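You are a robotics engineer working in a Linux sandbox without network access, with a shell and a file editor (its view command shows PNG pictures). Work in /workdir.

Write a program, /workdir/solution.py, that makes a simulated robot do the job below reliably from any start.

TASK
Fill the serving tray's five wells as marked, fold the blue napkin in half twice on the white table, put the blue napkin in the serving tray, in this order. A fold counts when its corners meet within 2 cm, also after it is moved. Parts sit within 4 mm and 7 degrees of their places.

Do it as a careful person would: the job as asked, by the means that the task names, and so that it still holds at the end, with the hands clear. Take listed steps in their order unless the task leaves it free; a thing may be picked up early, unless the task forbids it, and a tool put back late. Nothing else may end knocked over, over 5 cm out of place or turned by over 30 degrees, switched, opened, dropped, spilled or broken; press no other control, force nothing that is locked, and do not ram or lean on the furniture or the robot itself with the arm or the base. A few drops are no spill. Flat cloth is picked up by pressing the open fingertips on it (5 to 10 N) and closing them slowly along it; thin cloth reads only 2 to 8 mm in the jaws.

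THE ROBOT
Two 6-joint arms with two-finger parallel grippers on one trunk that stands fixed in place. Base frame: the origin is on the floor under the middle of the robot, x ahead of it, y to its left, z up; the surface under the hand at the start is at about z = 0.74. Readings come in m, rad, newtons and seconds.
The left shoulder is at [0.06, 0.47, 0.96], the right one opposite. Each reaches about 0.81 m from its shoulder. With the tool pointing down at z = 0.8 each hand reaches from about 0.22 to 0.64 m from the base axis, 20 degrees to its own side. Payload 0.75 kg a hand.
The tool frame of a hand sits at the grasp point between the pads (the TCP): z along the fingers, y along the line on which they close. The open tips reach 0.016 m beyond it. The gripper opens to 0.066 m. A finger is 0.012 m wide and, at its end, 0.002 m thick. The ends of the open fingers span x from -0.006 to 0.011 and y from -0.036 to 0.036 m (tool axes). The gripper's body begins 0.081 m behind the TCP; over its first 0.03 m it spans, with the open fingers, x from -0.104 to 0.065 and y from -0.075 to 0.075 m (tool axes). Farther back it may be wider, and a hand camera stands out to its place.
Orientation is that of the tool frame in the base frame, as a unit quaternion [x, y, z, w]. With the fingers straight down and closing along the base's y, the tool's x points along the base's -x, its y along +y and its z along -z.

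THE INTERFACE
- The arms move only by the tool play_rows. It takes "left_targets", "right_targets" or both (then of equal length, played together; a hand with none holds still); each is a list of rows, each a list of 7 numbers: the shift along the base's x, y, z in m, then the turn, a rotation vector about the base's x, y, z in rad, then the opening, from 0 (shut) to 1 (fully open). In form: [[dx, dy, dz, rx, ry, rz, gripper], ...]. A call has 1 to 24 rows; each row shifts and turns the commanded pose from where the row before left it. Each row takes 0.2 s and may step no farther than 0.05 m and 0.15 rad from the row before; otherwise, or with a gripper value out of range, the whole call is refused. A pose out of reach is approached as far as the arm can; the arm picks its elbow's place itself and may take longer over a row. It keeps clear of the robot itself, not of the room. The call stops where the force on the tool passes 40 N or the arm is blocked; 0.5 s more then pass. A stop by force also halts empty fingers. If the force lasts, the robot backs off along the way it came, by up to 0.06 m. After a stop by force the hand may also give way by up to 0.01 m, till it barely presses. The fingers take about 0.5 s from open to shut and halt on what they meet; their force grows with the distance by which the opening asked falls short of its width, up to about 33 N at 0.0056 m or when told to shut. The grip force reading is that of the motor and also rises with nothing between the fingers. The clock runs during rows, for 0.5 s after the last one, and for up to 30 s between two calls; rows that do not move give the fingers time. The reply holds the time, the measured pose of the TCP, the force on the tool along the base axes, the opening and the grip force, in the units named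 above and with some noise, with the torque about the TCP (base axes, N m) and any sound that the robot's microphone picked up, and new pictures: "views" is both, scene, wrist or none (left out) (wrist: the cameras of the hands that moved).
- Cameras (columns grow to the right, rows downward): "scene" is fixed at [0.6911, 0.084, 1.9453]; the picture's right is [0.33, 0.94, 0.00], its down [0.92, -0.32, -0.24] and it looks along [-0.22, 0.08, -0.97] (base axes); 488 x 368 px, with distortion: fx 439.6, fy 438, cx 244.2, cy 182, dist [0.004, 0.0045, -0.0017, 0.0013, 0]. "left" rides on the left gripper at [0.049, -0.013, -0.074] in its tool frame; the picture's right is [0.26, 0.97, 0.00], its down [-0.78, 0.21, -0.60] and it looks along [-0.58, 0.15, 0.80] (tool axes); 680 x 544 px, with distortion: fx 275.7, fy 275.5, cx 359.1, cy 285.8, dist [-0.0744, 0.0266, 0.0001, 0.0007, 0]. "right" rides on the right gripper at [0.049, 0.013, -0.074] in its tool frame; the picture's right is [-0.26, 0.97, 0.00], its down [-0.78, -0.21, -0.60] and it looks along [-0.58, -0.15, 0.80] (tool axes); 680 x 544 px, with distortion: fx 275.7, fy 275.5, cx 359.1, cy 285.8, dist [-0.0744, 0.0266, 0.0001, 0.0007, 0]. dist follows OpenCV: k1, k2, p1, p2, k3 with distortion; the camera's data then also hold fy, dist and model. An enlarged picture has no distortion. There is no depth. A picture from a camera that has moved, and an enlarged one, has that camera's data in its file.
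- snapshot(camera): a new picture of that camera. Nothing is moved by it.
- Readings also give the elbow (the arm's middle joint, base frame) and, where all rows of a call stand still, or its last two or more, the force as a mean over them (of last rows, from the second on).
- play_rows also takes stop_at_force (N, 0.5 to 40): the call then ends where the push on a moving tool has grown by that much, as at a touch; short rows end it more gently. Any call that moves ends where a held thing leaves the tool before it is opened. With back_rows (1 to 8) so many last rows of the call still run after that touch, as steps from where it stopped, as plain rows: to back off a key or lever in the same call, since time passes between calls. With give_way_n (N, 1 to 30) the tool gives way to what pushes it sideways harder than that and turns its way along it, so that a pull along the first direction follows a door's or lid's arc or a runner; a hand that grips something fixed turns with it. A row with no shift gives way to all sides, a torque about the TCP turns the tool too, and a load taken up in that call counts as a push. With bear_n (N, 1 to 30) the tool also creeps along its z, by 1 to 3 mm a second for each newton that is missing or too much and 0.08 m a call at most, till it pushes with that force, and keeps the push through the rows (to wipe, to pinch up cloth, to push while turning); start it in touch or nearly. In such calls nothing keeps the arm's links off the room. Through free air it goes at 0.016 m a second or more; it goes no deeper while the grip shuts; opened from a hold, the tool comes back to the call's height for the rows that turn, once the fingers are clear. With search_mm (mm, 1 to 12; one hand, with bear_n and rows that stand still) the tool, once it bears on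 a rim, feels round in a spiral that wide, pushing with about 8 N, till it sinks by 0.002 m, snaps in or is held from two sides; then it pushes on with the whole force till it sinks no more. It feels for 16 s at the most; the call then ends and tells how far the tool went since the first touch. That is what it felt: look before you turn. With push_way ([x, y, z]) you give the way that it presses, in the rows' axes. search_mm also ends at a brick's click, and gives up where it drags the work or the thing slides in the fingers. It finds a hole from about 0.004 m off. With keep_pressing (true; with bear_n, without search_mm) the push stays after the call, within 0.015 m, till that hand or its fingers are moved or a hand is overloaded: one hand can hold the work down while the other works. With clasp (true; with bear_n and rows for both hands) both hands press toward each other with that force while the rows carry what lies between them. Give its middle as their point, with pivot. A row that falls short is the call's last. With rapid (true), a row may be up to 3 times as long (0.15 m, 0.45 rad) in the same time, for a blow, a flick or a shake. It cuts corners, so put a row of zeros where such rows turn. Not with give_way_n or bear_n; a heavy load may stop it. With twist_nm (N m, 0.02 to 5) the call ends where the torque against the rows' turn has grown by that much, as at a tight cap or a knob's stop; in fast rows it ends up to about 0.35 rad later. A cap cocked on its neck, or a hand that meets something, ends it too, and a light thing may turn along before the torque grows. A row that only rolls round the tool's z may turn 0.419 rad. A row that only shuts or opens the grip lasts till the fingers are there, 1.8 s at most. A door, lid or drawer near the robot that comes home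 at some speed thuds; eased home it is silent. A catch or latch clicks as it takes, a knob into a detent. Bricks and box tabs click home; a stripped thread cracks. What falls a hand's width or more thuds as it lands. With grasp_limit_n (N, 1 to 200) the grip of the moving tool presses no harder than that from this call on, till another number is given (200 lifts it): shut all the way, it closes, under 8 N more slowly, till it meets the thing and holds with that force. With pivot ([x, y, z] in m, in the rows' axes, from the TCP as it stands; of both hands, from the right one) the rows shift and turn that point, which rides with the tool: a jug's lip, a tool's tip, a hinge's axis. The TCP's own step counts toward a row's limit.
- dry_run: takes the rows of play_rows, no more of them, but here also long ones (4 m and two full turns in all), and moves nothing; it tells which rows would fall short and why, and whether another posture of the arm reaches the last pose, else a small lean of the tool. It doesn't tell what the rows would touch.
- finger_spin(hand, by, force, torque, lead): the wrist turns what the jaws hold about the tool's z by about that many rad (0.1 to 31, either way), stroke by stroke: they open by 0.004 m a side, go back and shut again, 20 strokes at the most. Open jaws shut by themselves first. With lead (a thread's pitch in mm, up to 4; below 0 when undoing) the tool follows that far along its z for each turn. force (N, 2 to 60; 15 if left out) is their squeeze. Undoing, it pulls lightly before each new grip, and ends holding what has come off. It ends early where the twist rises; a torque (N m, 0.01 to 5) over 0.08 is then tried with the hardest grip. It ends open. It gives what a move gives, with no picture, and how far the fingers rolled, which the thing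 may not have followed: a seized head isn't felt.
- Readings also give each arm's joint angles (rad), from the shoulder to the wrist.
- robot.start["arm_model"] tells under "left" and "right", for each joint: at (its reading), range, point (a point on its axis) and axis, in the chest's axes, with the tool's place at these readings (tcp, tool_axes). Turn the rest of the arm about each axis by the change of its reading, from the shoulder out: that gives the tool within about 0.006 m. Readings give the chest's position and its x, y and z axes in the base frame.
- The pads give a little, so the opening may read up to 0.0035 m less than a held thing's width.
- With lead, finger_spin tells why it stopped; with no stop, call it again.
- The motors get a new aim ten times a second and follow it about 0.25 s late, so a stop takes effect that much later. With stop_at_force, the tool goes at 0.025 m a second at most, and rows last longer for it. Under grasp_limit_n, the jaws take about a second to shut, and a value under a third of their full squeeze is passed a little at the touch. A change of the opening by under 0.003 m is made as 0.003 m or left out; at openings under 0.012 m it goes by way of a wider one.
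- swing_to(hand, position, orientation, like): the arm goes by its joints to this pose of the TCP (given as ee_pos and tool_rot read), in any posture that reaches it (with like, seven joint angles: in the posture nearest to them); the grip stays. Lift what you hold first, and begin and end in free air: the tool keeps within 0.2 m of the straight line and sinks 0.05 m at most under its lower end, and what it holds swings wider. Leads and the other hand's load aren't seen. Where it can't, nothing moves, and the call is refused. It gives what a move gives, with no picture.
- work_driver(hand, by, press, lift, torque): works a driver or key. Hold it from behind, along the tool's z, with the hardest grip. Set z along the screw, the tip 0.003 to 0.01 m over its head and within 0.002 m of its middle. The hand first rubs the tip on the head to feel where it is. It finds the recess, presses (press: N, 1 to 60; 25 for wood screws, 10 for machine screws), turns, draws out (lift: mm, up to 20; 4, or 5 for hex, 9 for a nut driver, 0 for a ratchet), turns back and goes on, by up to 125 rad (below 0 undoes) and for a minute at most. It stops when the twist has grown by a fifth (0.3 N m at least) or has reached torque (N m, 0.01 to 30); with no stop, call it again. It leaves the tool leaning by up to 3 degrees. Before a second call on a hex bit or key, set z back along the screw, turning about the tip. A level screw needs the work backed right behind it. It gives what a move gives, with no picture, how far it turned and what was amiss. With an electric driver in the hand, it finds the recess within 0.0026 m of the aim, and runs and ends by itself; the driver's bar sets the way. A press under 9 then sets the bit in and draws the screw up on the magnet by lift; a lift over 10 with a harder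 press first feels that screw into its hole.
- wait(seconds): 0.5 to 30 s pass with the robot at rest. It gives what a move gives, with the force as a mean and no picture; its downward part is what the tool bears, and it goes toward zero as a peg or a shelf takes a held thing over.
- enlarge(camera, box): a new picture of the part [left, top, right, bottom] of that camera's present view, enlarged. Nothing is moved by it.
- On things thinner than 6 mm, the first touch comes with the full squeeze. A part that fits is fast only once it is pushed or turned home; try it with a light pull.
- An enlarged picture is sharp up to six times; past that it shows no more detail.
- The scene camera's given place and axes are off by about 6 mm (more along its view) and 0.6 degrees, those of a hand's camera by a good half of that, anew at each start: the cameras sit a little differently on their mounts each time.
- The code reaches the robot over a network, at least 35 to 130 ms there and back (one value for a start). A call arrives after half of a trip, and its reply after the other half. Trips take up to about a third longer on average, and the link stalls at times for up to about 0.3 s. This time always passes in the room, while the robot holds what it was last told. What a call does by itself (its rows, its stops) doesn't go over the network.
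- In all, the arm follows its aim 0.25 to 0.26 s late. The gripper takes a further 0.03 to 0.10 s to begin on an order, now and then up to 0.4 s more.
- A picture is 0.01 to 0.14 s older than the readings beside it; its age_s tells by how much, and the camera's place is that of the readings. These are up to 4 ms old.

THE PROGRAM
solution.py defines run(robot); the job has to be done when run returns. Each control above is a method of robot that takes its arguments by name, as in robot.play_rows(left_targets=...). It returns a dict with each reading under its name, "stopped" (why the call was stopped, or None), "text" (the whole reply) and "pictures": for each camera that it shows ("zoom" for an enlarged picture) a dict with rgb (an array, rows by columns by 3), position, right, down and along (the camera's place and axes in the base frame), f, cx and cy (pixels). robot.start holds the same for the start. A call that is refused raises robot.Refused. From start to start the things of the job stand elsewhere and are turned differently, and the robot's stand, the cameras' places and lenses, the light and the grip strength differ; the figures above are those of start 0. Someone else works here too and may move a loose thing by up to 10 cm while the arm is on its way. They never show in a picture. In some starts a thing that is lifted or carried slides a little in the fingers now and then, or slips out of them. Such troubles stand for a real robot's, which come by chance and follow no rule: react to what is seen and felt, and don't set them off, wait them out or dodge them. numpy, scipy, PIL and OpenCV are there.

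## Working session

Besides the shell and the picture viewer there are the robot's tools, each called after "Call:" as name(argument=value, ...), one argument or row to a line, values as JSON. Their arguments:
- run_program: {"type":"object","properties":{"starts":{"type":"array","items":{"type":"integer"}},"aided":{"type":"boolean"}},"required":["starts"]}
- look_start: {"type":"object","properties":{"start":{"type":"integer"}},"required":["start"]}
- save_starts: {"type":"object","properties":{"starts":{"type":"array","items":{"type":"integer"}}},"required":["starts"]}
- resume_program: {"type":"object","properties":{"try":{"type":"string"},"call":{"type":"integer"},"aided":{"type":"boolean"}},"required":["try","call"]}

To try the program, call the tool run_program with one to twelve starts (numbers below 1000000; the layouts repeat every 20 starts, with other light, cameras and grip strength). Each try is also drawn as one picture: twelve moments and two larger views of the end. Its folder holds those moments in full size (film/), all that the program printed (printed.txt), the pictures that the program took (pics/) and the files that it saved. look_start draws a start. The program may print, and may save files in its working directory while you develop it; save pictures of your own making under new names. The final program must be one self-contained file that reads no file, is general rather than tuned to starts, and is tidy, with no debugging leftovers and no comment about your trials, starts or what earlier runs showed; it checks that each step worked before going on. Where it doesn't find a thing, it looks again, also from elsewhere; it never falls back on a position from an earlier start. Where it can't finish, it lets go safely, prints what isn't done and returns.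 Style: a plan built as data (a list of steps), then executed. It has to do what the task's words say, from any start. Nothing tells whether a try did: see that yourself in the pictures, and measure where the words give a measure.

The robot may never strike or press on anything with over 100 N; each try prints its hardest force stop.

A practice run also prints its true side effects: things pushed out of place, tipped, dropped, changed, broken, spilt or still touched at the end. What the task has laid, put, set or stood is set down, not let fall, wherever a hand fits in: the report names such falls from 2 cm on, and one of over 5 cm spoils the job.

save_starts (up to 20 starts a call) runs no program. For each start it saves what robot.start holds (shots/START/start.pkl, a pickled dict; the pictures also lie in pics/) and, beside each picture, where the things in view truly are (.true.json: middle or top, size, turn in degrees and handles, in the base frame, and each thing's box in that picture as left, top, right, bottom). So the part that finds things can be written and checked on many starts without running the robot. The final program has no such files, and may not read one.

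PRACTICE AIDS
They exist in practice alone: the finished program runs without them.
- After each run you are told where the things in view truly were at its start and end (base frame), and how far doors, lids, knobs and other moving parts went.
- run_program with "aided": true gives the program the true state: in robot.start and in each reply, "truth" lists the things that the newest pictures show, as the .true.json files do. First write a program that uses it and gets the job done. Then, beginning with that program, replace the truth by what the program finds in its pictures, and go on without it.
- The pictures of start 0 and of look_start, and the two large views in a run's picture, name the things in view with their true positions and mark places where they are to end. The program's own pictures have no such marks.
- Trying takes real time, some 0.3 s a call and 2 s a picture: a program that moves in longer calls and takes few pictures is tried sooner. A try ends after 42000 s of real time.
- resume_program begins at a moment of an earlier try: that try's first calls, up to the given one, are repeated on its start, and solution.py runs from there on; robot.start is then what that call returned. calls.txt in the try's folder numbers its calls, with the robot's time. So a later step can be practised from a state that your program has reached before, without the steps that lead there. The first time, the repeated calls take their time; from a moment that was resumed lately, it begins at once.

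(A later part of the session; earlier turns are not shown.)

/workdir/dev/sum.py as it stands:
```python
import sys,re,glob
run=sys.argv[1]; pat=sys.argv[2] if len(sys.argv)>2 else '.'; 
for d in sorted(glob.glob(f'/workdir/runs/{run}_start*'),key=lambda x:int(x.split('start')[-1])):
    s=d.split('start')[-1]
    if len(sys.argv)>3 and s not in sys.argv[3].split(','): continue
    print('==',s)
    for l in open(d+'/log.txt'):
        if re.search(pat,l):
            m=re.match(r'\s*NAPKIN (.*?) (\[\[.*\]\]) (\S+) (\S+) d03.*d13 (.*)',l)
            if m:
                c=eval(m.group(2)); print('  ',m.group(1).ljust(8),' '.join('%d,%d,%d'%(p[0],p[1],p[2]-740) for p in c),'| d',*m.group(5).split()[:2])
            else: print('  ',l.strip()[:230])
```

```bash
cd /workdir && ls && wc -l src/*.py && cat dev/V.json && python3 dev/sum.py 044 'end slid|AT half|AT laid|SPREAD|TROUBLE|CRASH' | head -120
```

```text
__pycache__
dev
pics
runs
shots
solution.py
src
start0
   251 src/a_geom.py
   425 src/b_arm.py
   165 src/c_cloth_see.py
   186 src/d_tray_see.py
   324 src/e_fill.py
   402 src/f_fold.py
   113 src/g_carry.py
   111 src/z_dev.py
  1977 total
{"rtail": 0.0, "lead": 0.02, "spine": 0.034, "tilt": 0.157, "lag": 0.005, "more": 0.012, "rx": -0.005, "depths": [0.027, 0.032, 0.029, 0.036, 0.032, 0.04], "across": 0.025, "ryaw": 32, "rlean": 44, "rtilt": 0.035, "rlag": 0.0035, "rforce": 3, "lay": [[[[0.138, 0.156], [0.052, 0.07]], 0.02], [[[0.002, 0.022], [-0.002, 0.014]], 0]]}== 60
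   SPREAD fold1 367 [[5, 365, 1], [1, 2, 1], [-1, -2, 1], [-15, 360, 2]] at [530, -287] top 0.76 0.51
   AT half tip off [-53, 76, 88] corners from goal [[-18, 117, 74], [2, 12, 1], [1, 9, 1], [-14, 90, 103]] top 0.844 w 2.0
   end slid [0, -1, 0]
   AT half tip off [-50, 38, 48] corners from goal [[-10, 76, 34], [2, 12, 1], [2, 9, 1], [-11, 52, 64]] top 0.805 w 2.0
   end slid [0, -1, 0]
   AT laid tip off [-50, 37, 15] corners from goal [[3, 64, 17], [3, 14, 1], [2, 10, 1], [-11, 53, 28]] top 0.772 w 2.0
   SPREAD left off 42 [[8, -35, 1], [0, 1, 1], [0, -1, 1], [-7, -40, 1]] at [543, -51] top 0.771 0.28
   TROUBLE the corners of the second fold do not meet
== 61
   SPREAD fold1 371 [[5, 368, 1], [0, 3, 1], [0, -3, 2], [-7, 364, 2]] at [521, -283] top 0.763 0.52
   AT half tip off [-48, 77, 87] corners from goal [[-8, 110, 93], [-4, 5, 1], [-3, -1, 2], [-12, 98, 104]] top 0.845 w 1.9
   end slid [0, -2, 0]
   AT half tip off [-47, 38, 48] corners from goal [[-4, 67, 58], [-3, 6, 1], [-3, 1, 1], [-12, 56, 66]] top 0.807 w 1.9
   end slid [0, -1, 0]
   AT laid tip off [-47, 36, 14] corners from goal [[-1, 59, 32], [-3, 2, 1], [-2, -3, 2], [-12, 54, 31]] top 0.772 w 1.9
   SPREAD left off 31 [[4, -28, 1], [0, 2, 1], [0, -2, 2], [-5, -29, 1]] at [554, -71] top 0.767 0.27
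== 62
   SPREAD fold1 370 [[4, 368, 1], [1, 2, 1], [-1, -2, 1], [-10, 363, 2]] at [528, -311] top 0.759 0.52
   AT half tip off [-51, 77, 86] corners from goal [[-9, 111, 91], [1, 7, 1], [1, 3, 1], [-15, 101, 100]] top 0.843 w 2.0
   end slid [0, -2, 0]
   AT half tip off [-49, 38, 48] corners from goal [[-7, 70, 53], [2, 9, 1], [2, 5, 1], [-14, 62, 62]] top 0.804 w 2.0
   end slid [0, -1, 0]
   AT laid tip off [-48, 36, 14] corners from goal [[-3, 62, 22], [2, 9, 1], [2, 5, 1], [-11, 52, 34]] top 0.774 w 2.0
   SPREAD left off 36 [[0, -32, 1], [0, 2, 1], [0, -2, 1], [-8, -33, 1]] at [558, -58] top 0.765 0.27
== 63
   SPREAD fold1 367 [[3, 366, 1], [0, 1, 1], [0, -1, 2], [-13, 364, 2]] at [518, -340] top 0.758 0.51
   AT half tip off [-49, 76, 86] corners from goal [[-8, 108, 90], [1, 6, 1], [0, 4, 2], [-15, 96, 103]] top 0.844 w 1.9
   end slid [0, -2, 0]
   AT half tip off [-47, 37, 48] corners from goal [[-5, 66, 53], [1, 8, 1], [0, 6, 2], [-13, 56, 65]] top 0.806 w 1.9
   end slid [0, 0, 0]
   AT laid tip off [-48, 37, 15] corners from goal [[-2, 60, 29], [1, 8, 1], [1, 7, 2], [-13, 56, 32]] top 0.772 w 1.9
   SPREAD left off 44 [[7, -39, 1], [0, 1, 1], [0, -1, 2], [-4, -43, 1]] at [545, -76] top 0.772 0.28
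   TROUBLE the corners of the second fold do not meet
== 64
   SPREAD fold1 370 [[2, 368, 1], [1, 3, 1], [-1, -3, 1], [-10, 363, 2]] at [512, -309] top 0.765 0.52
   AT half tip off [-51, 76, 87] corners from goal [[-13, 115, 88], [0, 6, 1], [0, 0, 1], [-15, 103, 95]] top 0.841 w 2.1
   end slid [0, -2, 0]
   AT half tip off [-49, 39, 49] corners from goal [[-9, 76, 51], [2, 7, 1], [1, 2, 1], [-12, 64, 59]] top 0.804 w 2.1
   end slid [0, -2, 0]
   AT laid tip off [-51, 35, 15] corners from goal [[-2, 61, 28], [2, 5, 1], [1, 0, 1], [-12, 52, 33]] top 0.773 w 2.1
   SPREAD left off 35 [[-1, -32, 2], [0, 3, 1], [0, -3, 1], [-8, -31, 1]] at [543, -73] top 0.764 0.27
== 65
   SPREAD fold1 370 [[4, 368, 1], [1, 2, 1], [-1, -2, 1], [-11, 364, 2]] at [548, -285] top 0.759 0.52
   AT half tip off [-48, 77, 88] corners from goal [[-7, 109, 92], [3, 12, 1], [2, 8, 1], [-15, 99, 100]] top 0.842 w 1.8
   end slid [0, -1, 0]
   AT half tip off [-47, 37, 50] corners from goal [[-5, 70, 51], [4, 14, 1], [3, 9, 1], [-13, 59, 62]] top 0.804 w 1.8
   end slid [0, -2, 0]
   AT laid tip off [-47, 34, 15] corners from goal [[-6, 65, 13], [2, 14, 1], [2, 9, 1], [-14, 51, 31]] top 0.772 w 1.8
   SPREAD left off 41 [[4, -35, 1], [0, 3, 1], [0, -3, 1], [-7, -37, 1]] at [566, -62] top 0.767 0.28
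   TROUBLE the corners of the second fold do not meet
== 67
   SPREAD fold1 373 [[4, 371, 1], [0, 2, 1], [0, -2, 1], [-8, 366, 2]] at [531, -307] top 0.763 0.52
   AT half tip off [-50, 77, 85] corners from goal [[-11, 114, 85], [0, 4, 1], [0, 0, 1], [-13, 102, 96]] top 0.84 w 2.0
   end slid [0, -2, 0]
   AT half tip off [-46, 35, 51] corners from goal [[-3, 69, 52], [1, 6, 1], [0, 2, 1], [-8, 59, 62]] top 0.805 w 2.0
   end slid [0, 0, 0]
   AT laid tip off [-48, 37, 15] corners from goal [[0, 63, 29], [0, 4, 1], [-1, 0, 1], [-10, 56, 31]] top 0.771 w 2.0
   SPREAD left off 31 [[4, -27, 1], [0, 2, 1], [0, -2, 1], [-6, -28, 1]] at [558, -81] top 0.764 0.27
== 68
   SPREAD fold1 367 [[2, 365, 1], [0, 3, 1], [0, -3, 2], [-9, 361, 2]] at [524, -257] top 0.758 0.51
   AT half tip off [-51, 77, 85] corners from goal [[-9, 109, 94], [2, 14, 1], [3, 11, 2], [-15, 98, 102]] top 0.843 w 2.0
   end slid [0, 1, 0]
   AT half tip off [-48, 35, 49] corners from goal [[-5, 67, 59], [2, 14, 1], [3, 11, 2], [-12, 56, 66]] top 0.807 w 2.0
   end slid [0, 0, 0]
   AT laid tip off [-50, 35, 14] corners from goal [[-4, 60, 30], [2, 18, 1], [3, 15, 2], [-13, 54, 32]] top 0.779 w 2.0
   SPREAD left off 50 [[2, -46, 1], [0, 2, 1], [0, -2, 2], [-6, -48, 1]] at [546, -27] top 0.779 0.28
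   TROUBLE the corners of the second fold do not meet
== 70
   SPREAD fold1 370 [[0, 368, 1], [0, 2, 1], [0, -2, 1], [-8, 363, 2]] at [519, -277] top 0.759 0.52
   AT half tip off [-48, 78, 88] corners from goal [[-10, 114, 92], [1, 13, 1], [2, 8, 1], [-13, 103, 98]] top 0.842 w 1.9
   end slid [0, -1, 0]
   AT half tip off [-47, 37, 48] corners from goal [[-6, 71, 52], [1, 14, 1], [2, 10, 1], [-11, 60, 58]] top 0.802 w 1.9
   end slid [0, 0, 0]
   AT laid tip off [-44, 34, 15] corners from goal [[-1, 62, 21], [-2, 7, 1], [-3, 2, 1], [-7, 47, 30]] top 0.77 w 1.9
   SPREAD left off 29 [[3, -25, 1], [0, 2, 1], [0, -2, 1], [-7, -27, 1]] at [537, -66] top 0.763 0.27
== 71
   SPREAD fold1 371 [[2, 369, 1], [1, 3, 1], [-1, -3, 1], [-8, 363, 2]] at [529, -289] top 0.761 0.52
   AT half tip off [-52, 78, 87] corners from goal [[-12, 119, 90], [2, 10, 1], [1, 6, 1], [-17, 107, 96]] top 0.843 w 2.0
   end slid [0, -1, 0]
   AT half tip off [-49, 38, 49] corners from goal [[-6, 77, 52], [3, 11, 1], [1, 6, 1], [-12, 66, 59]] top 0.806 w 2.0
   end slid [0, 0, 0]
   AT laid tip off [-50, 36, 14] corners from goal [[1, 62, 26], [1, 4, 1], [-1, -1, 1], [-10, 51, 33]] top 0.789 w 2.0
   SPREAD left off 33 [[2, -27, 1], [1, 2, 1], [-1, -2, 1], [-10, -29, 1]] at [553, -76] top 0.789 0.27
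== 74
   SPREAD fold1 370 [[3, 368, 1], [1, 2, 1], [-1, -2, 1], [-10, 364, 2]] at [505, -330] top 0.761 0.51
   AT half tip off [-50, 77, 85] corners from goal [[-14, 118, 86], [3, 6, 1], [1, 2, 1], [-18, 107, 92]] top 0.84 w 2.1
   end slid [0, -2, 0]
   AT half tip off [-48, 37, 49] corners from goal [[-10, 77, 49], [5, 9, 1], [5, 5, 1], [-14, 65, 57]] top 0.806 w 2.1
   end slid [0, -4, 0]
   AT laid tip off [-49, 36, 15] corners from goal [[-3, 67, 22], [5, 14, 1], [4, 10, 1], [-12, 53, 34]] top 0.774 w 2.1
   SPREAD left off 39 [[6, -33, 1], [0, 2, 1], [0, -2, 1], [-4, -36, 1]] at [532, -85] top 0.766 0.28
   TROUBLE the corners of the second fold do not meet
== 77
   SPREAD fold1 370 [[1, 368, 1], [1, 2, 1], [-1, -2, 1], [-13, 364, 2]] at [540, -306] top 0.758 0.52
   AT half tip off [-49, 77, 87] corners from goal [[-9, 109, 94], [2, 7, 1], [1, 3, 1], [-16, 97, 105]] top 0.846 w 1.8
   end slid [0, -2, 0]
   AT half tip off [-46, 37, 49] corners from goal [[-5, 67, 59], [3, 9, 1], [2, 5, 1], [-13, 58, 68]] top 0.808 w 1.8
   end slid [0, -2, 0]
   AT laid tip off [-48, 37, 13] corners from goal [[-4, 61, 27], [-4, 9, 1], [-4, 5, 1], [-15, 54, 31]] top 0.771 w 1.8
   SPREAD left off 37 [[5, -32, 1], [0, 2, 1], [0, -2, 1], [-7, -35, 1]] at [568, -66] top 0.767 0.28
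```

```bash
cd /workdir && cat src/f_fold.py
```

```text
# ---------------------------------------------------------------- taking hold of cloth

# A pinch: the tool's pose and opening as the fingertips meet the table, and its pose at each width while they shut.
Pinch = namedtuple("Pinch", "tool opening at")
X, Y = np.eye(3)[:2]
THINNEST_HOLD = 0.0009


def astride(arm, point, yaw, opening, spare=0.012):
    """A pinch in which both fingers gather the cloth toward the point between them."""
    tool = tip_at(point, pointing_down(yaw))
    tool = arm.leaning(tool, tool[:3, 1], spare)
    return Pinch(tool, opening, lambda width: tool)


def nip(anchor, outward, opening, axes, tilt, lag):
    """A pinch in which one finger stays on the cloth at the anchor and the other one sweeps the border up against it.

    The hand tilts, so that the sweeping finger keeps to the bare table.
    """
    tilted = turn(np.cross(UP, outward) * tilt)

    def at(width):
        sweeper = on_table(anchor) + outward * (width - lag * min(1, (opening - width) / 0.018)) + UP * 0.006 * abs(axes[2, 0])
        return tip_at(sweeper - tilted @ outward * width / 2, tilted @ axes[:3, :3])

    return Pinch(at(opening), opening, at)


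def backed_off(arm, tool):
    return arm.leaning(raised(tool @ pose(-0.05 * UP), 0.045), tool[:3, 1], 0.006)


def lift_off(body, arms):
    body.move({arm: [raised(arm.tool, 0.025), backed_off(arm, arm.tool)] for arm in arms}, step=0.025)


def press(body, edges, pinches, force, hover, tries=1, **options):
    """Presses the open fingertips on the cloth; False if the hand cameras do not find its edges where they were.

    With more than one try, a hand that lands off its place or with one finger higher is set down anew.
    """
    body.travel({arm: [cruising(arm, arm.tool), backed_off(arm, each.tool)] for arm, each in pinches.items()},
                {arm: each.opening for arm, each in pinches.items()}, views="wrist")
    goals = {}
    for arm, each in pinches.items():
        if arm.take_bearings(body.hand_view(arm), lambda eye: edges, 0.002 * (hover > 0.02)) is None:
            return False
        out = level(arm.bearing(each.tool[:3, 3]))
        give = np.r_[-(0.0004 + 0.00045 * force) * out, 0.009 * np.cross(UP, out)]
        goals[arm] = raised(nudged(each.tool, give, apply(each.tool, TIP)), hover)
    for left_over in range(tries)[::-1]:
        body.travel(goals)
        body.play({arm: [arm.reading_for(goal)] * (6 + int(hover / 0.003)) for arm, goal in goals.items()},
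                  bear_n=force, push_way=DOWN, views="wrist", **options)
        for arm, goal in list(goals.items()):
            tool = pinches[arm].tool
            error = np.r_[(apply(arm.tool, TIP) - apply(tool, TIP)) * [1, 1, 0], gap(tool, arm.tool)[3:]]
            note("pressed", arm.name, 1e3 * (apply(arm.tool, TIP) - apply(tool, TIP)), np.degrees(error[3:]))
            goals[arm] = nudged(goal, -0.8 * error, apply(goal, TIP))
            if abs(error[:3] @ tool[:3, 1]) < 0.002 and abs(error[3:] @ np.cross(UP, tool[:3, 1])) < 0.0095:
                del goals[arm]
        if not goals or not left_over:
            return True
        lift_off(body, goals)


def drag(body, edges, holds, shift, force):
    """Presses the open fingertips on the cloth and draws it along by the shift, or till it is taut."""
    if press(body, edges, holds, force, 0.012):
        body.play({arm: straight(arm.aim, pose(arm.aim[:3, 3] + shift, arm.aim), 0.006) for arm in holds}, bear_n=force, push_way=DOWN)
        for arm, each in holds.items(): note("dragged", arm.name, 1e3 * (apply(arm.tool, TIP) - apply(each.tool, TIP)))
        lift_off(body, holds)


def pinch(body, edges, pinches, force, hover, tries=1):
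    """Shuts the pressed fingertips along the cloth; False, with the cloth let go again, if one has caught nothing."""
    def sweep(shares):
        widths = {arm: np.r_[np.linspace(each.opening, 0.013, 11), np.zeros(4)][shares] for arm, each in pinches.items()}
        ways = {arm: [nudged(arm.aim, gap(each.at(arm.opening), each.at(width))) for width in widths[arm]] for arm, each in pinches.items()}
        body.play(ways, widths, bear_n=force, push_way=DOWN, views="wrist")

    if not press(body, edges, pinches, force, hover, tries):
        return False
    sweep(np.arange(1, 15))
    for arm, each in pinches.items(): note("closed", arm.name, 1e3 * (apply(arm.tool, TIP) - apply(each.at(0), TIP)), np.degrees(gap(each.at(0), arm.tool)[3:]), "WIDTH", round(1e3 * arm.width, 1))
    nap("closed")
    missed = [arm for arm in pinches if arm.width < THINNEST_HOLD]
    if missed:
        lift_off(body, missed)
        pinches = {arm: each for arm, each in pinches.items() if arm not in missed}
        if pinches:
            sweep(np.arange(10, -1, -1))
            lift_off(body, pinches)
    return not missed


def check_hold(arms):
    if min(arm.width for arm in arms) < THINNEST_HOLD:
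        raise Trouble("the napkin has slipped out of the fingers")


def let_go(body, arm, outward, opening, way_off=((0, 0.03), (0, 0.08))):
    """Opens the hand so that the finger on the cloth's side stays and the held tail can fall outward.

    Then the hand leaves by these steps outward and up.
    """
    apart = arm.tool[:3, 1] * np.sign(arm.tool[:3, 1] @ outward)
    widths = np.linspace(0.014, opening, 4)
    tools = [pose(arm.tool[:3, 3] + apart * width / 2, arm.tool) for width in widths]
    body.play({arm: [arm.reading_for(tool) for tool in tools]}, {arm: widths}, views="wrist")
    nap("opened")
    body.move({arm: [arm.leaning(pose(out * outward + height * UP) @ tools[-1], spare=0.004) for out, height in way_off]}, step=0.015, views="wrist")


# ---------------------------------------------------------------- the first fold

CREASE_X, HANGING = 0.364, 0.1575
SCOOP_WAYS = np.radians([-42, -50, -86])
SCOOP_LEAN, SCOOP_OPENING, SCOOP_HEIGHT, HOLD_LEAN = np.radians(57), 0.055, 0.005, np.radians(47)


def scooping(tip, way, lean, opening):
    """The tool with one finger under the other and the lower one's tip at this point, leant along the heading way."""
    tilt = turn(np.cross(level(way), UP) * lean)
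    return tip_at(tip + tilt @ level(way) * opening / 2, tilt @ pointing_down(way - np.pi / 2))


def lower_tip(arm):
    return apply(arm.tool, TIP - Y * arm.width / 2)


def draw_clear(body, tray, cloth):
    """Draws the open napkin to the right if it lies too near the tray for the left hand; True if it lay clear."""
    arm, (frame, _) = body.right, cloth.box()
    side = cloth.border(frame[:3, 3], frame[:3, 1])
    hand = apply(astride(body.left, side - 0.024 * frame[:3, 1], heading(-frame[:3, 1]), 0.05).tool, hand_points(0.05))
    for way in np.arange(0, 0.12, 0.01):
        if min(tray.clearance(points - way * Y) for points in (hand, cloth.outline)) > 0.018 + 0.015 * (way > 0):
            break
    note("draw clear", way)
    hold = astride(arm, cloth.border(frame[:3, 3], -frame[:3, 1]) + 0.035 * frame[:3, 1], heading(frame[:3, 1]), 0.062)
    if way:
        drag(body, cloth.edges, {arm: hold}, -(way + 0.008) * Y, 4)
    return not way


def smooth(body, cloth):
    """Draws the open napkin's near half toward the robot, so that a ridge in its middle flattens out."""
    frame, _ = cloth.box()
    points = {arm: apply(frame, [-0.08, -0.13 * arm.hand, 0]) for arm in body.arms.values()}
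    drag(body, cloth.edges, {arm: astride(arm, point, arm.bearing(point), 0.05) for arm, point in points.items()}, -0.045 * frame[:3, 0], 4)


def take_sides(body, tray, weave):
    """Pinches the open napkin at the middles of its left and right side; returns the two pinches."""
    left, right, ridged = body.left, body.right, False
    for attempt in range(8):
        park(body, body.arms.values(), attempt % 2)
        try:
            cloth = see_napkin(body, 0.0015)
            if ridged:
                ridged = False
                smooth(body, cloth)
                continue
            if attempt < 3 and not draw_clear(body, tray, cloth):
                continue
            weave.learn(cloth); map_truth(weave)
        except Trouble:
            continue
        points = {left: weave.at(0, HALF_SIDE - 0.024), right: weave.at(0, 0.018 - HALF_SIDE)}
        line = points[left] - points[right]
        pinches = {arm: astride(arm, point, heading(line * arm.hand), 0.047) for arm, point in points.items()}
        if pinch(body, cloth.edges, pinches, 4, 0.01, 4):
            return pinches
        ridged = True
    raise Trouble("the open napkin is not found or not caught")


def crease_end(arm, tray):
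    """How far to the left the folded napkin can be held, with room for the hand to lie low along its end."""
    def hand(ahead, way, lean=SCOOP_LEAN, opening=SCOOP_OPENING):
        tool = scooping(np.array([CREASE_X + ahead, 0.17 * ahead, TABLE_Z + 0.004]), way, lean, opening)
        return apply(tool, np.r_[hand_points(opening), arm.wrist + grid(*[[-0.04, 0, 0.04]] * 3)])

    points = np.concatenate([hand(0, SCOOP_WAYS[0]), hand(0.04, SCOOP_WAYS[1]), hand(0.085, SCOOP_WAYS[1]),
                             *[hand(0.13, way) for way in np.linspace(*SCOOP_WAYS[1:], 4)], hand(0.13, SCOOP_WAYS[2], HOLD_LEAN, 0)])
    return next((y for y in np.arange(0.045, -0.04, -0.005) if tray.clearance(points + y * Y) > 0.016), -0.04)


def fold_once(body, tray, weave):
    """Hangs the napkin by the middles of its sides and lays it down doubled, with the crease toward the robot.

    The left hand turns its wrist over on the way, and stays with its lower finger under the crease's end.
    """
    left, right = body.left, body.right
    spots = {arm: each.tool for arm, each in take_sides(body, tray, weave).items()}
    origin = flat(apply(spots[left], TIP), heading(apply(spots[left], TIP) - apply(spots[right], TIP)) - np.pi / 2)
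    left_y = crease_end(left, tray); note("left_y", left_y)

    def hands(frame):
        return {arm: arm.leaning(frame @ inverse(origin) @ spot, spare=0.012) for arm, spot in spots.items()}

    def above(ahead, height, roll=0.0):
        return pose([CREASE_X + ahead, left_y, TABLE_Z + height] + left.shift * [1, 1, 0], turn(-Y * roll))

    body.travel({arm: raised(arm.tool, 0.04) for arm in spots}, step=0.02)
    run = 1.18 * HANGING + 0.03
    top, start = pose(origin[:3, 3] - 0.02 * X + UP * (HANGING + 0.024), origin), above(run, HANGING + 0.024, 0.13)
    poses = [hands(frame) for frame in [between(origin, top, 0.5), top] + [between(top, start, k / 4) for k in range(1, 5)]]
    body.move({arm: [each[arm] for each in poses] for arm in spots}, step=0.025, rest=2, views="wrist")
    nap("hanging")
    check_hold(spots)
    frames = [start]
    for frame in (above(run / 2 + 0.015, HANGING / 2 + 0.02, 0.2), above(0.03, 0.018, 0.26), above(0, 0.009, 0.26)):
        frames += straight(frames[-1], frame, 0.018)
    poses = [hands(frame) for frame in frames]
    tips = np.array([apply(each[left], TIP) for each in poses])
    last = left.reading_for(scooping(tips[-1], SCOOP_WAYS[0], np.radians(44), 0), -1)
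    tips += np.linspace(apply(left.aim, TIP) - tips[0], apply(last, TIP) - tips[-1], len(tips))
    wrist = left.angles_for(last, -1)[3:]
    way = left.wrist_way(left.angles_for(left.aim), [wrist[0], 0.2, wrist[2]], [tips[0]] * 10)
    body.play({left: way + way[-1:]})
    over = left.wrist_way(left.angles_for(way[-1], 1), [wrist[0], -0.2, wrist[2]], [tips[0]] * 2)[-1]
    body.swing(left, over, -1)
    way = left.wrist_way(left.angles_for(over, -1), wrist, tips[1:])
    body.play({left: way + way[-1:], right: [right.reading_for(each[right]) for each in poses[1:]]}, views="wrist")
    nap("laid")
    check_hold(spots)
    if left.angles[4] > 0:
        raise Trouble("the left wrist did not stay turned over")
    body.move({right: raised(right.tool, 0.003)}, {right: 0.02}, rest=1)
    away = [hands(above(*place))[right] for place in ((-0.022, 0.02, 0.13), (-0.03, 0.05), (-0.02, 0.1))]
    body.move({right: away}, step=0.025)
    strip = see_strip(body, weave)
    spread("fold1", weave.frame)
    sides = apply(inverse(weave.frame), [strip.border(weave.at(0.06, y), way * weave.frame[:3, 0]) for y in (-0.14, 0.1) for way in (-1, 1)])
    note("sides", ints(sides[:, 0]))
    if np.ptp(sides[:, 0]) > HALF_SIDE + 0.035:
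        raise Trouble("the corners of the first fold do not meet")


def see_strip(body, weave):
    """Looks at the napkin folded once, with the right hand out of the way, and finds the frame of its upper layer."""
    for place in (0, 1):
        park(body, [body.right], place)
        try:
            strip = see_napkin(body, 0.0035)
            frame, sides = strip.box()
            weave.follow(strip, frame @ pose([sides[0] / 2 - HALF_SIDE - 0.004, 0, 0]), lambda threads: threads[:, 0] > 0.05)
            return strip
        except Trouble:
            if place:
                raise


def flat_edges(strip, weave, left_end):
    """The edges of the upper layer's squares where it lies flat, up to this far to the left."""
    local = apply(inverse(weave.frame), strip.edges.points)
    return strip.edges[(local[:, 0] > 0.04) & (local[:, 1] < left_end)]


# ---------------------------------------------------------------- the second fold

OPEN_TAIL = 0.036


def take_open_corner(body, tray, weave):
    """Slides the left hand's lower finger along under the strip's end and shuts on both layers near the open corner.

    The right hand holds the strip down meanwhile.
    """
    arm, opening = body.left, SCOOP_OPENING
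    for attempt in range(3):
        strip = see_strip(body, weave)
        pin = astride(body.right, weave.at(0.1, -0.03), heading(weave.frame[:3, 1]), 0.06)
        if press(body, flat_edges(strip, weave, 0.13), {body.right: pin}, 3, 0.012, keep_pressing=True):
            break
    frame = weave.frame
    first, (plough, last) = SCOOP_WAYS[0], SCOOP_WAYS[1:] + heading(frame[:3, 0])
    start = lower_tip(arm)
    low = on_table(start) + UP * SCOOP_HEIGHT + 0.006 * level(first)
    goal = weave.at(HALF_SIDE - 0.042, HALF_SIDE - 0.023) + UP * SCOOP_HEIGHT
    state("pinned", arm, low, frame)
    shares = np.linspace(0.2, 1, 5)
    tools = [scooping(start + (low - start) * share, first, np.radians(44 + 13 * share ** 2), opening * share) for share in shares]
    body.play({arm: [arm.reading_for(tool) for tool in tools + tools[-1:]]}, {arm: [0.0, *np.maximum(opening * shares, 0.013)]}, views="wrist")
    state("open", arm, low, frame)
    arm.correct()
    turned = low + 0.3 * (goal - low) + 0.35 * frame[:3, 1] * ((goal - low) @ frame[:3, 1])
    tools = [scooping(low + share * (turned - low), first + share * (plough - first), SCOOP_LEAN, opening) for share in shares]
    body.glide(arm, tools + [scooping(tip, plough, SCOOP_LEAN, opening) for tip in ((turned + goal) / 2, goal)], 0.008, views="wrist")
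    state("slid", arm, goal, frame)
    body.glide(arm, [scooping(goal, way, SCOOP_LEAN, opening) for way in np.linspace(plough, last, 8)[1:]], 0.01, views="wrist")
    state("round", arm, goal, frame)
    widths, shares = [*np.linspace(opening, 0.013, 5)[1:], 0.0, 0.0, 0.0], [0.3, 0.55, 0.8, 1, 1, 1, 1]
    tools = [scooping(goal + UP * share * (0.011 - SCOOP_HEIGHT), last, SCOOP_LEAN + share * (HOLD_LEAN - SCOOP_LEAN), width)
             for share, width in zip(shares, widths)]
    body.play({arm: [arm.reading_for(tool) for tool in tools]}, {arm: widths}, views="wrist")
    state("shut", arm, goal, frame)
    lift_off(body, [body.right])
    check_hold([arm])


def take_closed_corner(body, weave):
    """Nips the crease's left end with the right hand; returns where the nipped place lay, and how far from the end."""
    arm = body.right
    for depth in V["depths"]:
        strip = see_strip(body, weave)
        across, along = weave.frame[:3, 0], weave.frame[:3, 1]
        anchor = strip.border(weave.at(0, HALF_SIDE - 0.045), -across) + V["across"] * across + (0.045 - depth) * along
        state("seen", body.left, weave.at(HALF_SIDE, HALF_SIDE), weave.frame)
        outward = level(heading(along) + np.radians(V["ryaw"]))
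        hold = nip(anchor, outward, depth + 0.023, pointing_down(heading(outward) - np.pi / 2, np.radians(V["rlean"])), V["rtilt"], V["rlag"])
        if pinch(body, flat_edges(strip, weave, 0.12), {arm: hold}, V["rforce"], 0.016):
            hands(body)
            body.move({arm: tip_at(anchor + 0.004 * across + 0.04 * UP, hold.tool)}, step=0.015, rest=1, views="wrist")
            note("test lift", round(1e3 * arm.width, 1))
            if arm.width > THINNEST_HOLD + 0.0003:
                return anchor, depth
            body.move({arm: tip_at(anchor + 0.01 * UP, hold.tool)}, step=0.015)
            let_go(body, arm, outward, 0.04)
    raise Trouble("the napkin's closed corner is not caught")


def follow_end(body, weave):
    """Shifts the weave's frame along the strip to where its right end has slid, if that end is in sight."""
    point = weave.at(0.11, -HALF_SIDE)
    area = point[:2] - 0.13, point[:2] + 0.13
    view = body.scene_view(grid(*np.transpose(area), [TABLE_Z]))
    with suppress(Trouble):
        shift = Cloth(view, TABLE_Z + 0.002, area).border(point, -weave.frame[:3, 1]) - point; note("end slid", ints(shift))
        if np.linalg.norm(shift) < 0.025:
            weave.frame = pose(shift) @ weave.frame


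def fold_again(body, tray, weave):
    """Lifts the strip's left end by both corners, draws the strip along, and lays that end over on the other one."""
    left, right = body.left, body.right
    see_strip(body, weave)
    held = (weave.at(HALF_SIDE, HALF_SIDE) - apply(left.tool, TIP)) @ weave.frame[:3, :3]; note("held", ints(held))
    anchor, depth = take_closed_corner(body, weave)
    tips = {right: anchor, left: on_table(apply(left.tool, TIP))}
    across = weave.frame[:3, 0]
    origin = flat(tips[left], heading(across))
    holds = {arm: inverse(origin) @ tip_at(tip + (arm is right) * 0.002 * across, arm.tool) for arm, tip in tips.items()}

    def carry(frames, step, lead=0.0, **options):
        """Takes both holds through the frames, the right one ahead by the lead."""
        body.travel({arm: [arm.leaning(frame @ pose(-lead * (arm is right) * Y) @ hold, spare=0.004) for frame in frames]
                     for arm, hold in holds.items()}, step=step, **options)
        hands(body)
        check_hold(holds)

    def laid(back, height):
        return flat(weave.at(HALF_SIDE, -HALF_SIDE), heading(weave.frame[:3, 0])) @ pose([-held[0] - 0.004, OPEN_TAIL + back, height])

    carry([origin @ pose([0, 0, 0.05])], 0.02, views="wrist")
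    top = pose([origin[0, 3], 0.14 + left.shift[1], TABLE_Z + 0.19])
    carry([origin @ pose([0, 0.01, 0.11]), top], 0.025, views="wrist")
    drawn = see_napkin(body, 0.0035)
    end = drawn.outline[drawn.outline[:, 1] < drawn.outline[:, 1].min() + 0.06]
    guess = flat([end[:, 0].max() - HALF_SIDE - 0.003, end[:, 1].min() + HALF_SIDE + 0.005], 0.0)
    weave.follow(drawn, guess, lambda threads: (threads[:, 0] > 0.05) & (threads[:, 1] < -0.06))
    state("drawn", left, weave.at(HALF_SIDE, -HALF_SIDE), weave.frame)
    holds[right][:2, 3] += [V["rx"], depth - OPEN_TAIL + V["rtail"] - apply(inverse(origin), anchor)[1]]
    for index, (stage, lead) in enumerate(V["lay"]):
        if index:
            state("half", left, weave.at(HALF_SIDE, -HALF_SIDE), weave.frame)
            follow_end(body, weave)
        carry([laid(*place) for place in stage], 0.02 if index == 0 else 0.012, lead, views="both")
    state("laid", left, weave.at(HALF_SIDE, -HALF_SIDE), weave.frame)
    let_go(body, right, -weave.frame[:3, 1], 0.044)
    park(body, [right])
    let_go(body, left, -weave.frame[:3, 1], 0.046, ((0.012, 0.01), (0.03, 0.016), (0.045, 0.03), (0.045, 0.08)))
    spread("left off", weave.frame)
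    body.move({left: left.leaning(top @ holds[left], spare=0.004)})
    body.swing(left, left.reading_for(pose([0.36, 0.25, 1.0], pointing_down(-1.6)), 1), 1)
    under = weave.at(np.array([0, HALF_SIDE]), -HALF_SIDE)
    see_square(body, weave, 0.0)
    misses = weave.at(np.array([0, -HALF_SIDE]), HALF_SIDE) - under
    say("FOLD2 misses closed, open", ints(misses[:, :2]))
    if np.linalg.norm(misses, axis=1).max() > 0.035:
        raise Trouble("the corners of the second fold do not meet")


def see_square(body, weave, floor):
    """Looks at the napkin folded twice, with the hands out of the way, and finds the frame of its upper layer."""
    for place in (0, 1):
        park(body, body.arms.values(), place)
        try:
            square = see_napkin(body, floor + 0.007)
            frame, sides = square.box()
            guess = frame @ pose([sides[0] / 2 - HALF_SIDE - 0.005, HALF_SIDE + 0.005 - sides[1] / 2, 0], turn(np.pi * UP))
            weave.follow(square, guess, lambda threads: (threads[:, 0] < -0.05) & (threads[:, 1] > 0.05))
            return square
        except Trouble as t:
            note("see_square", t)
            if place:
                raise
```

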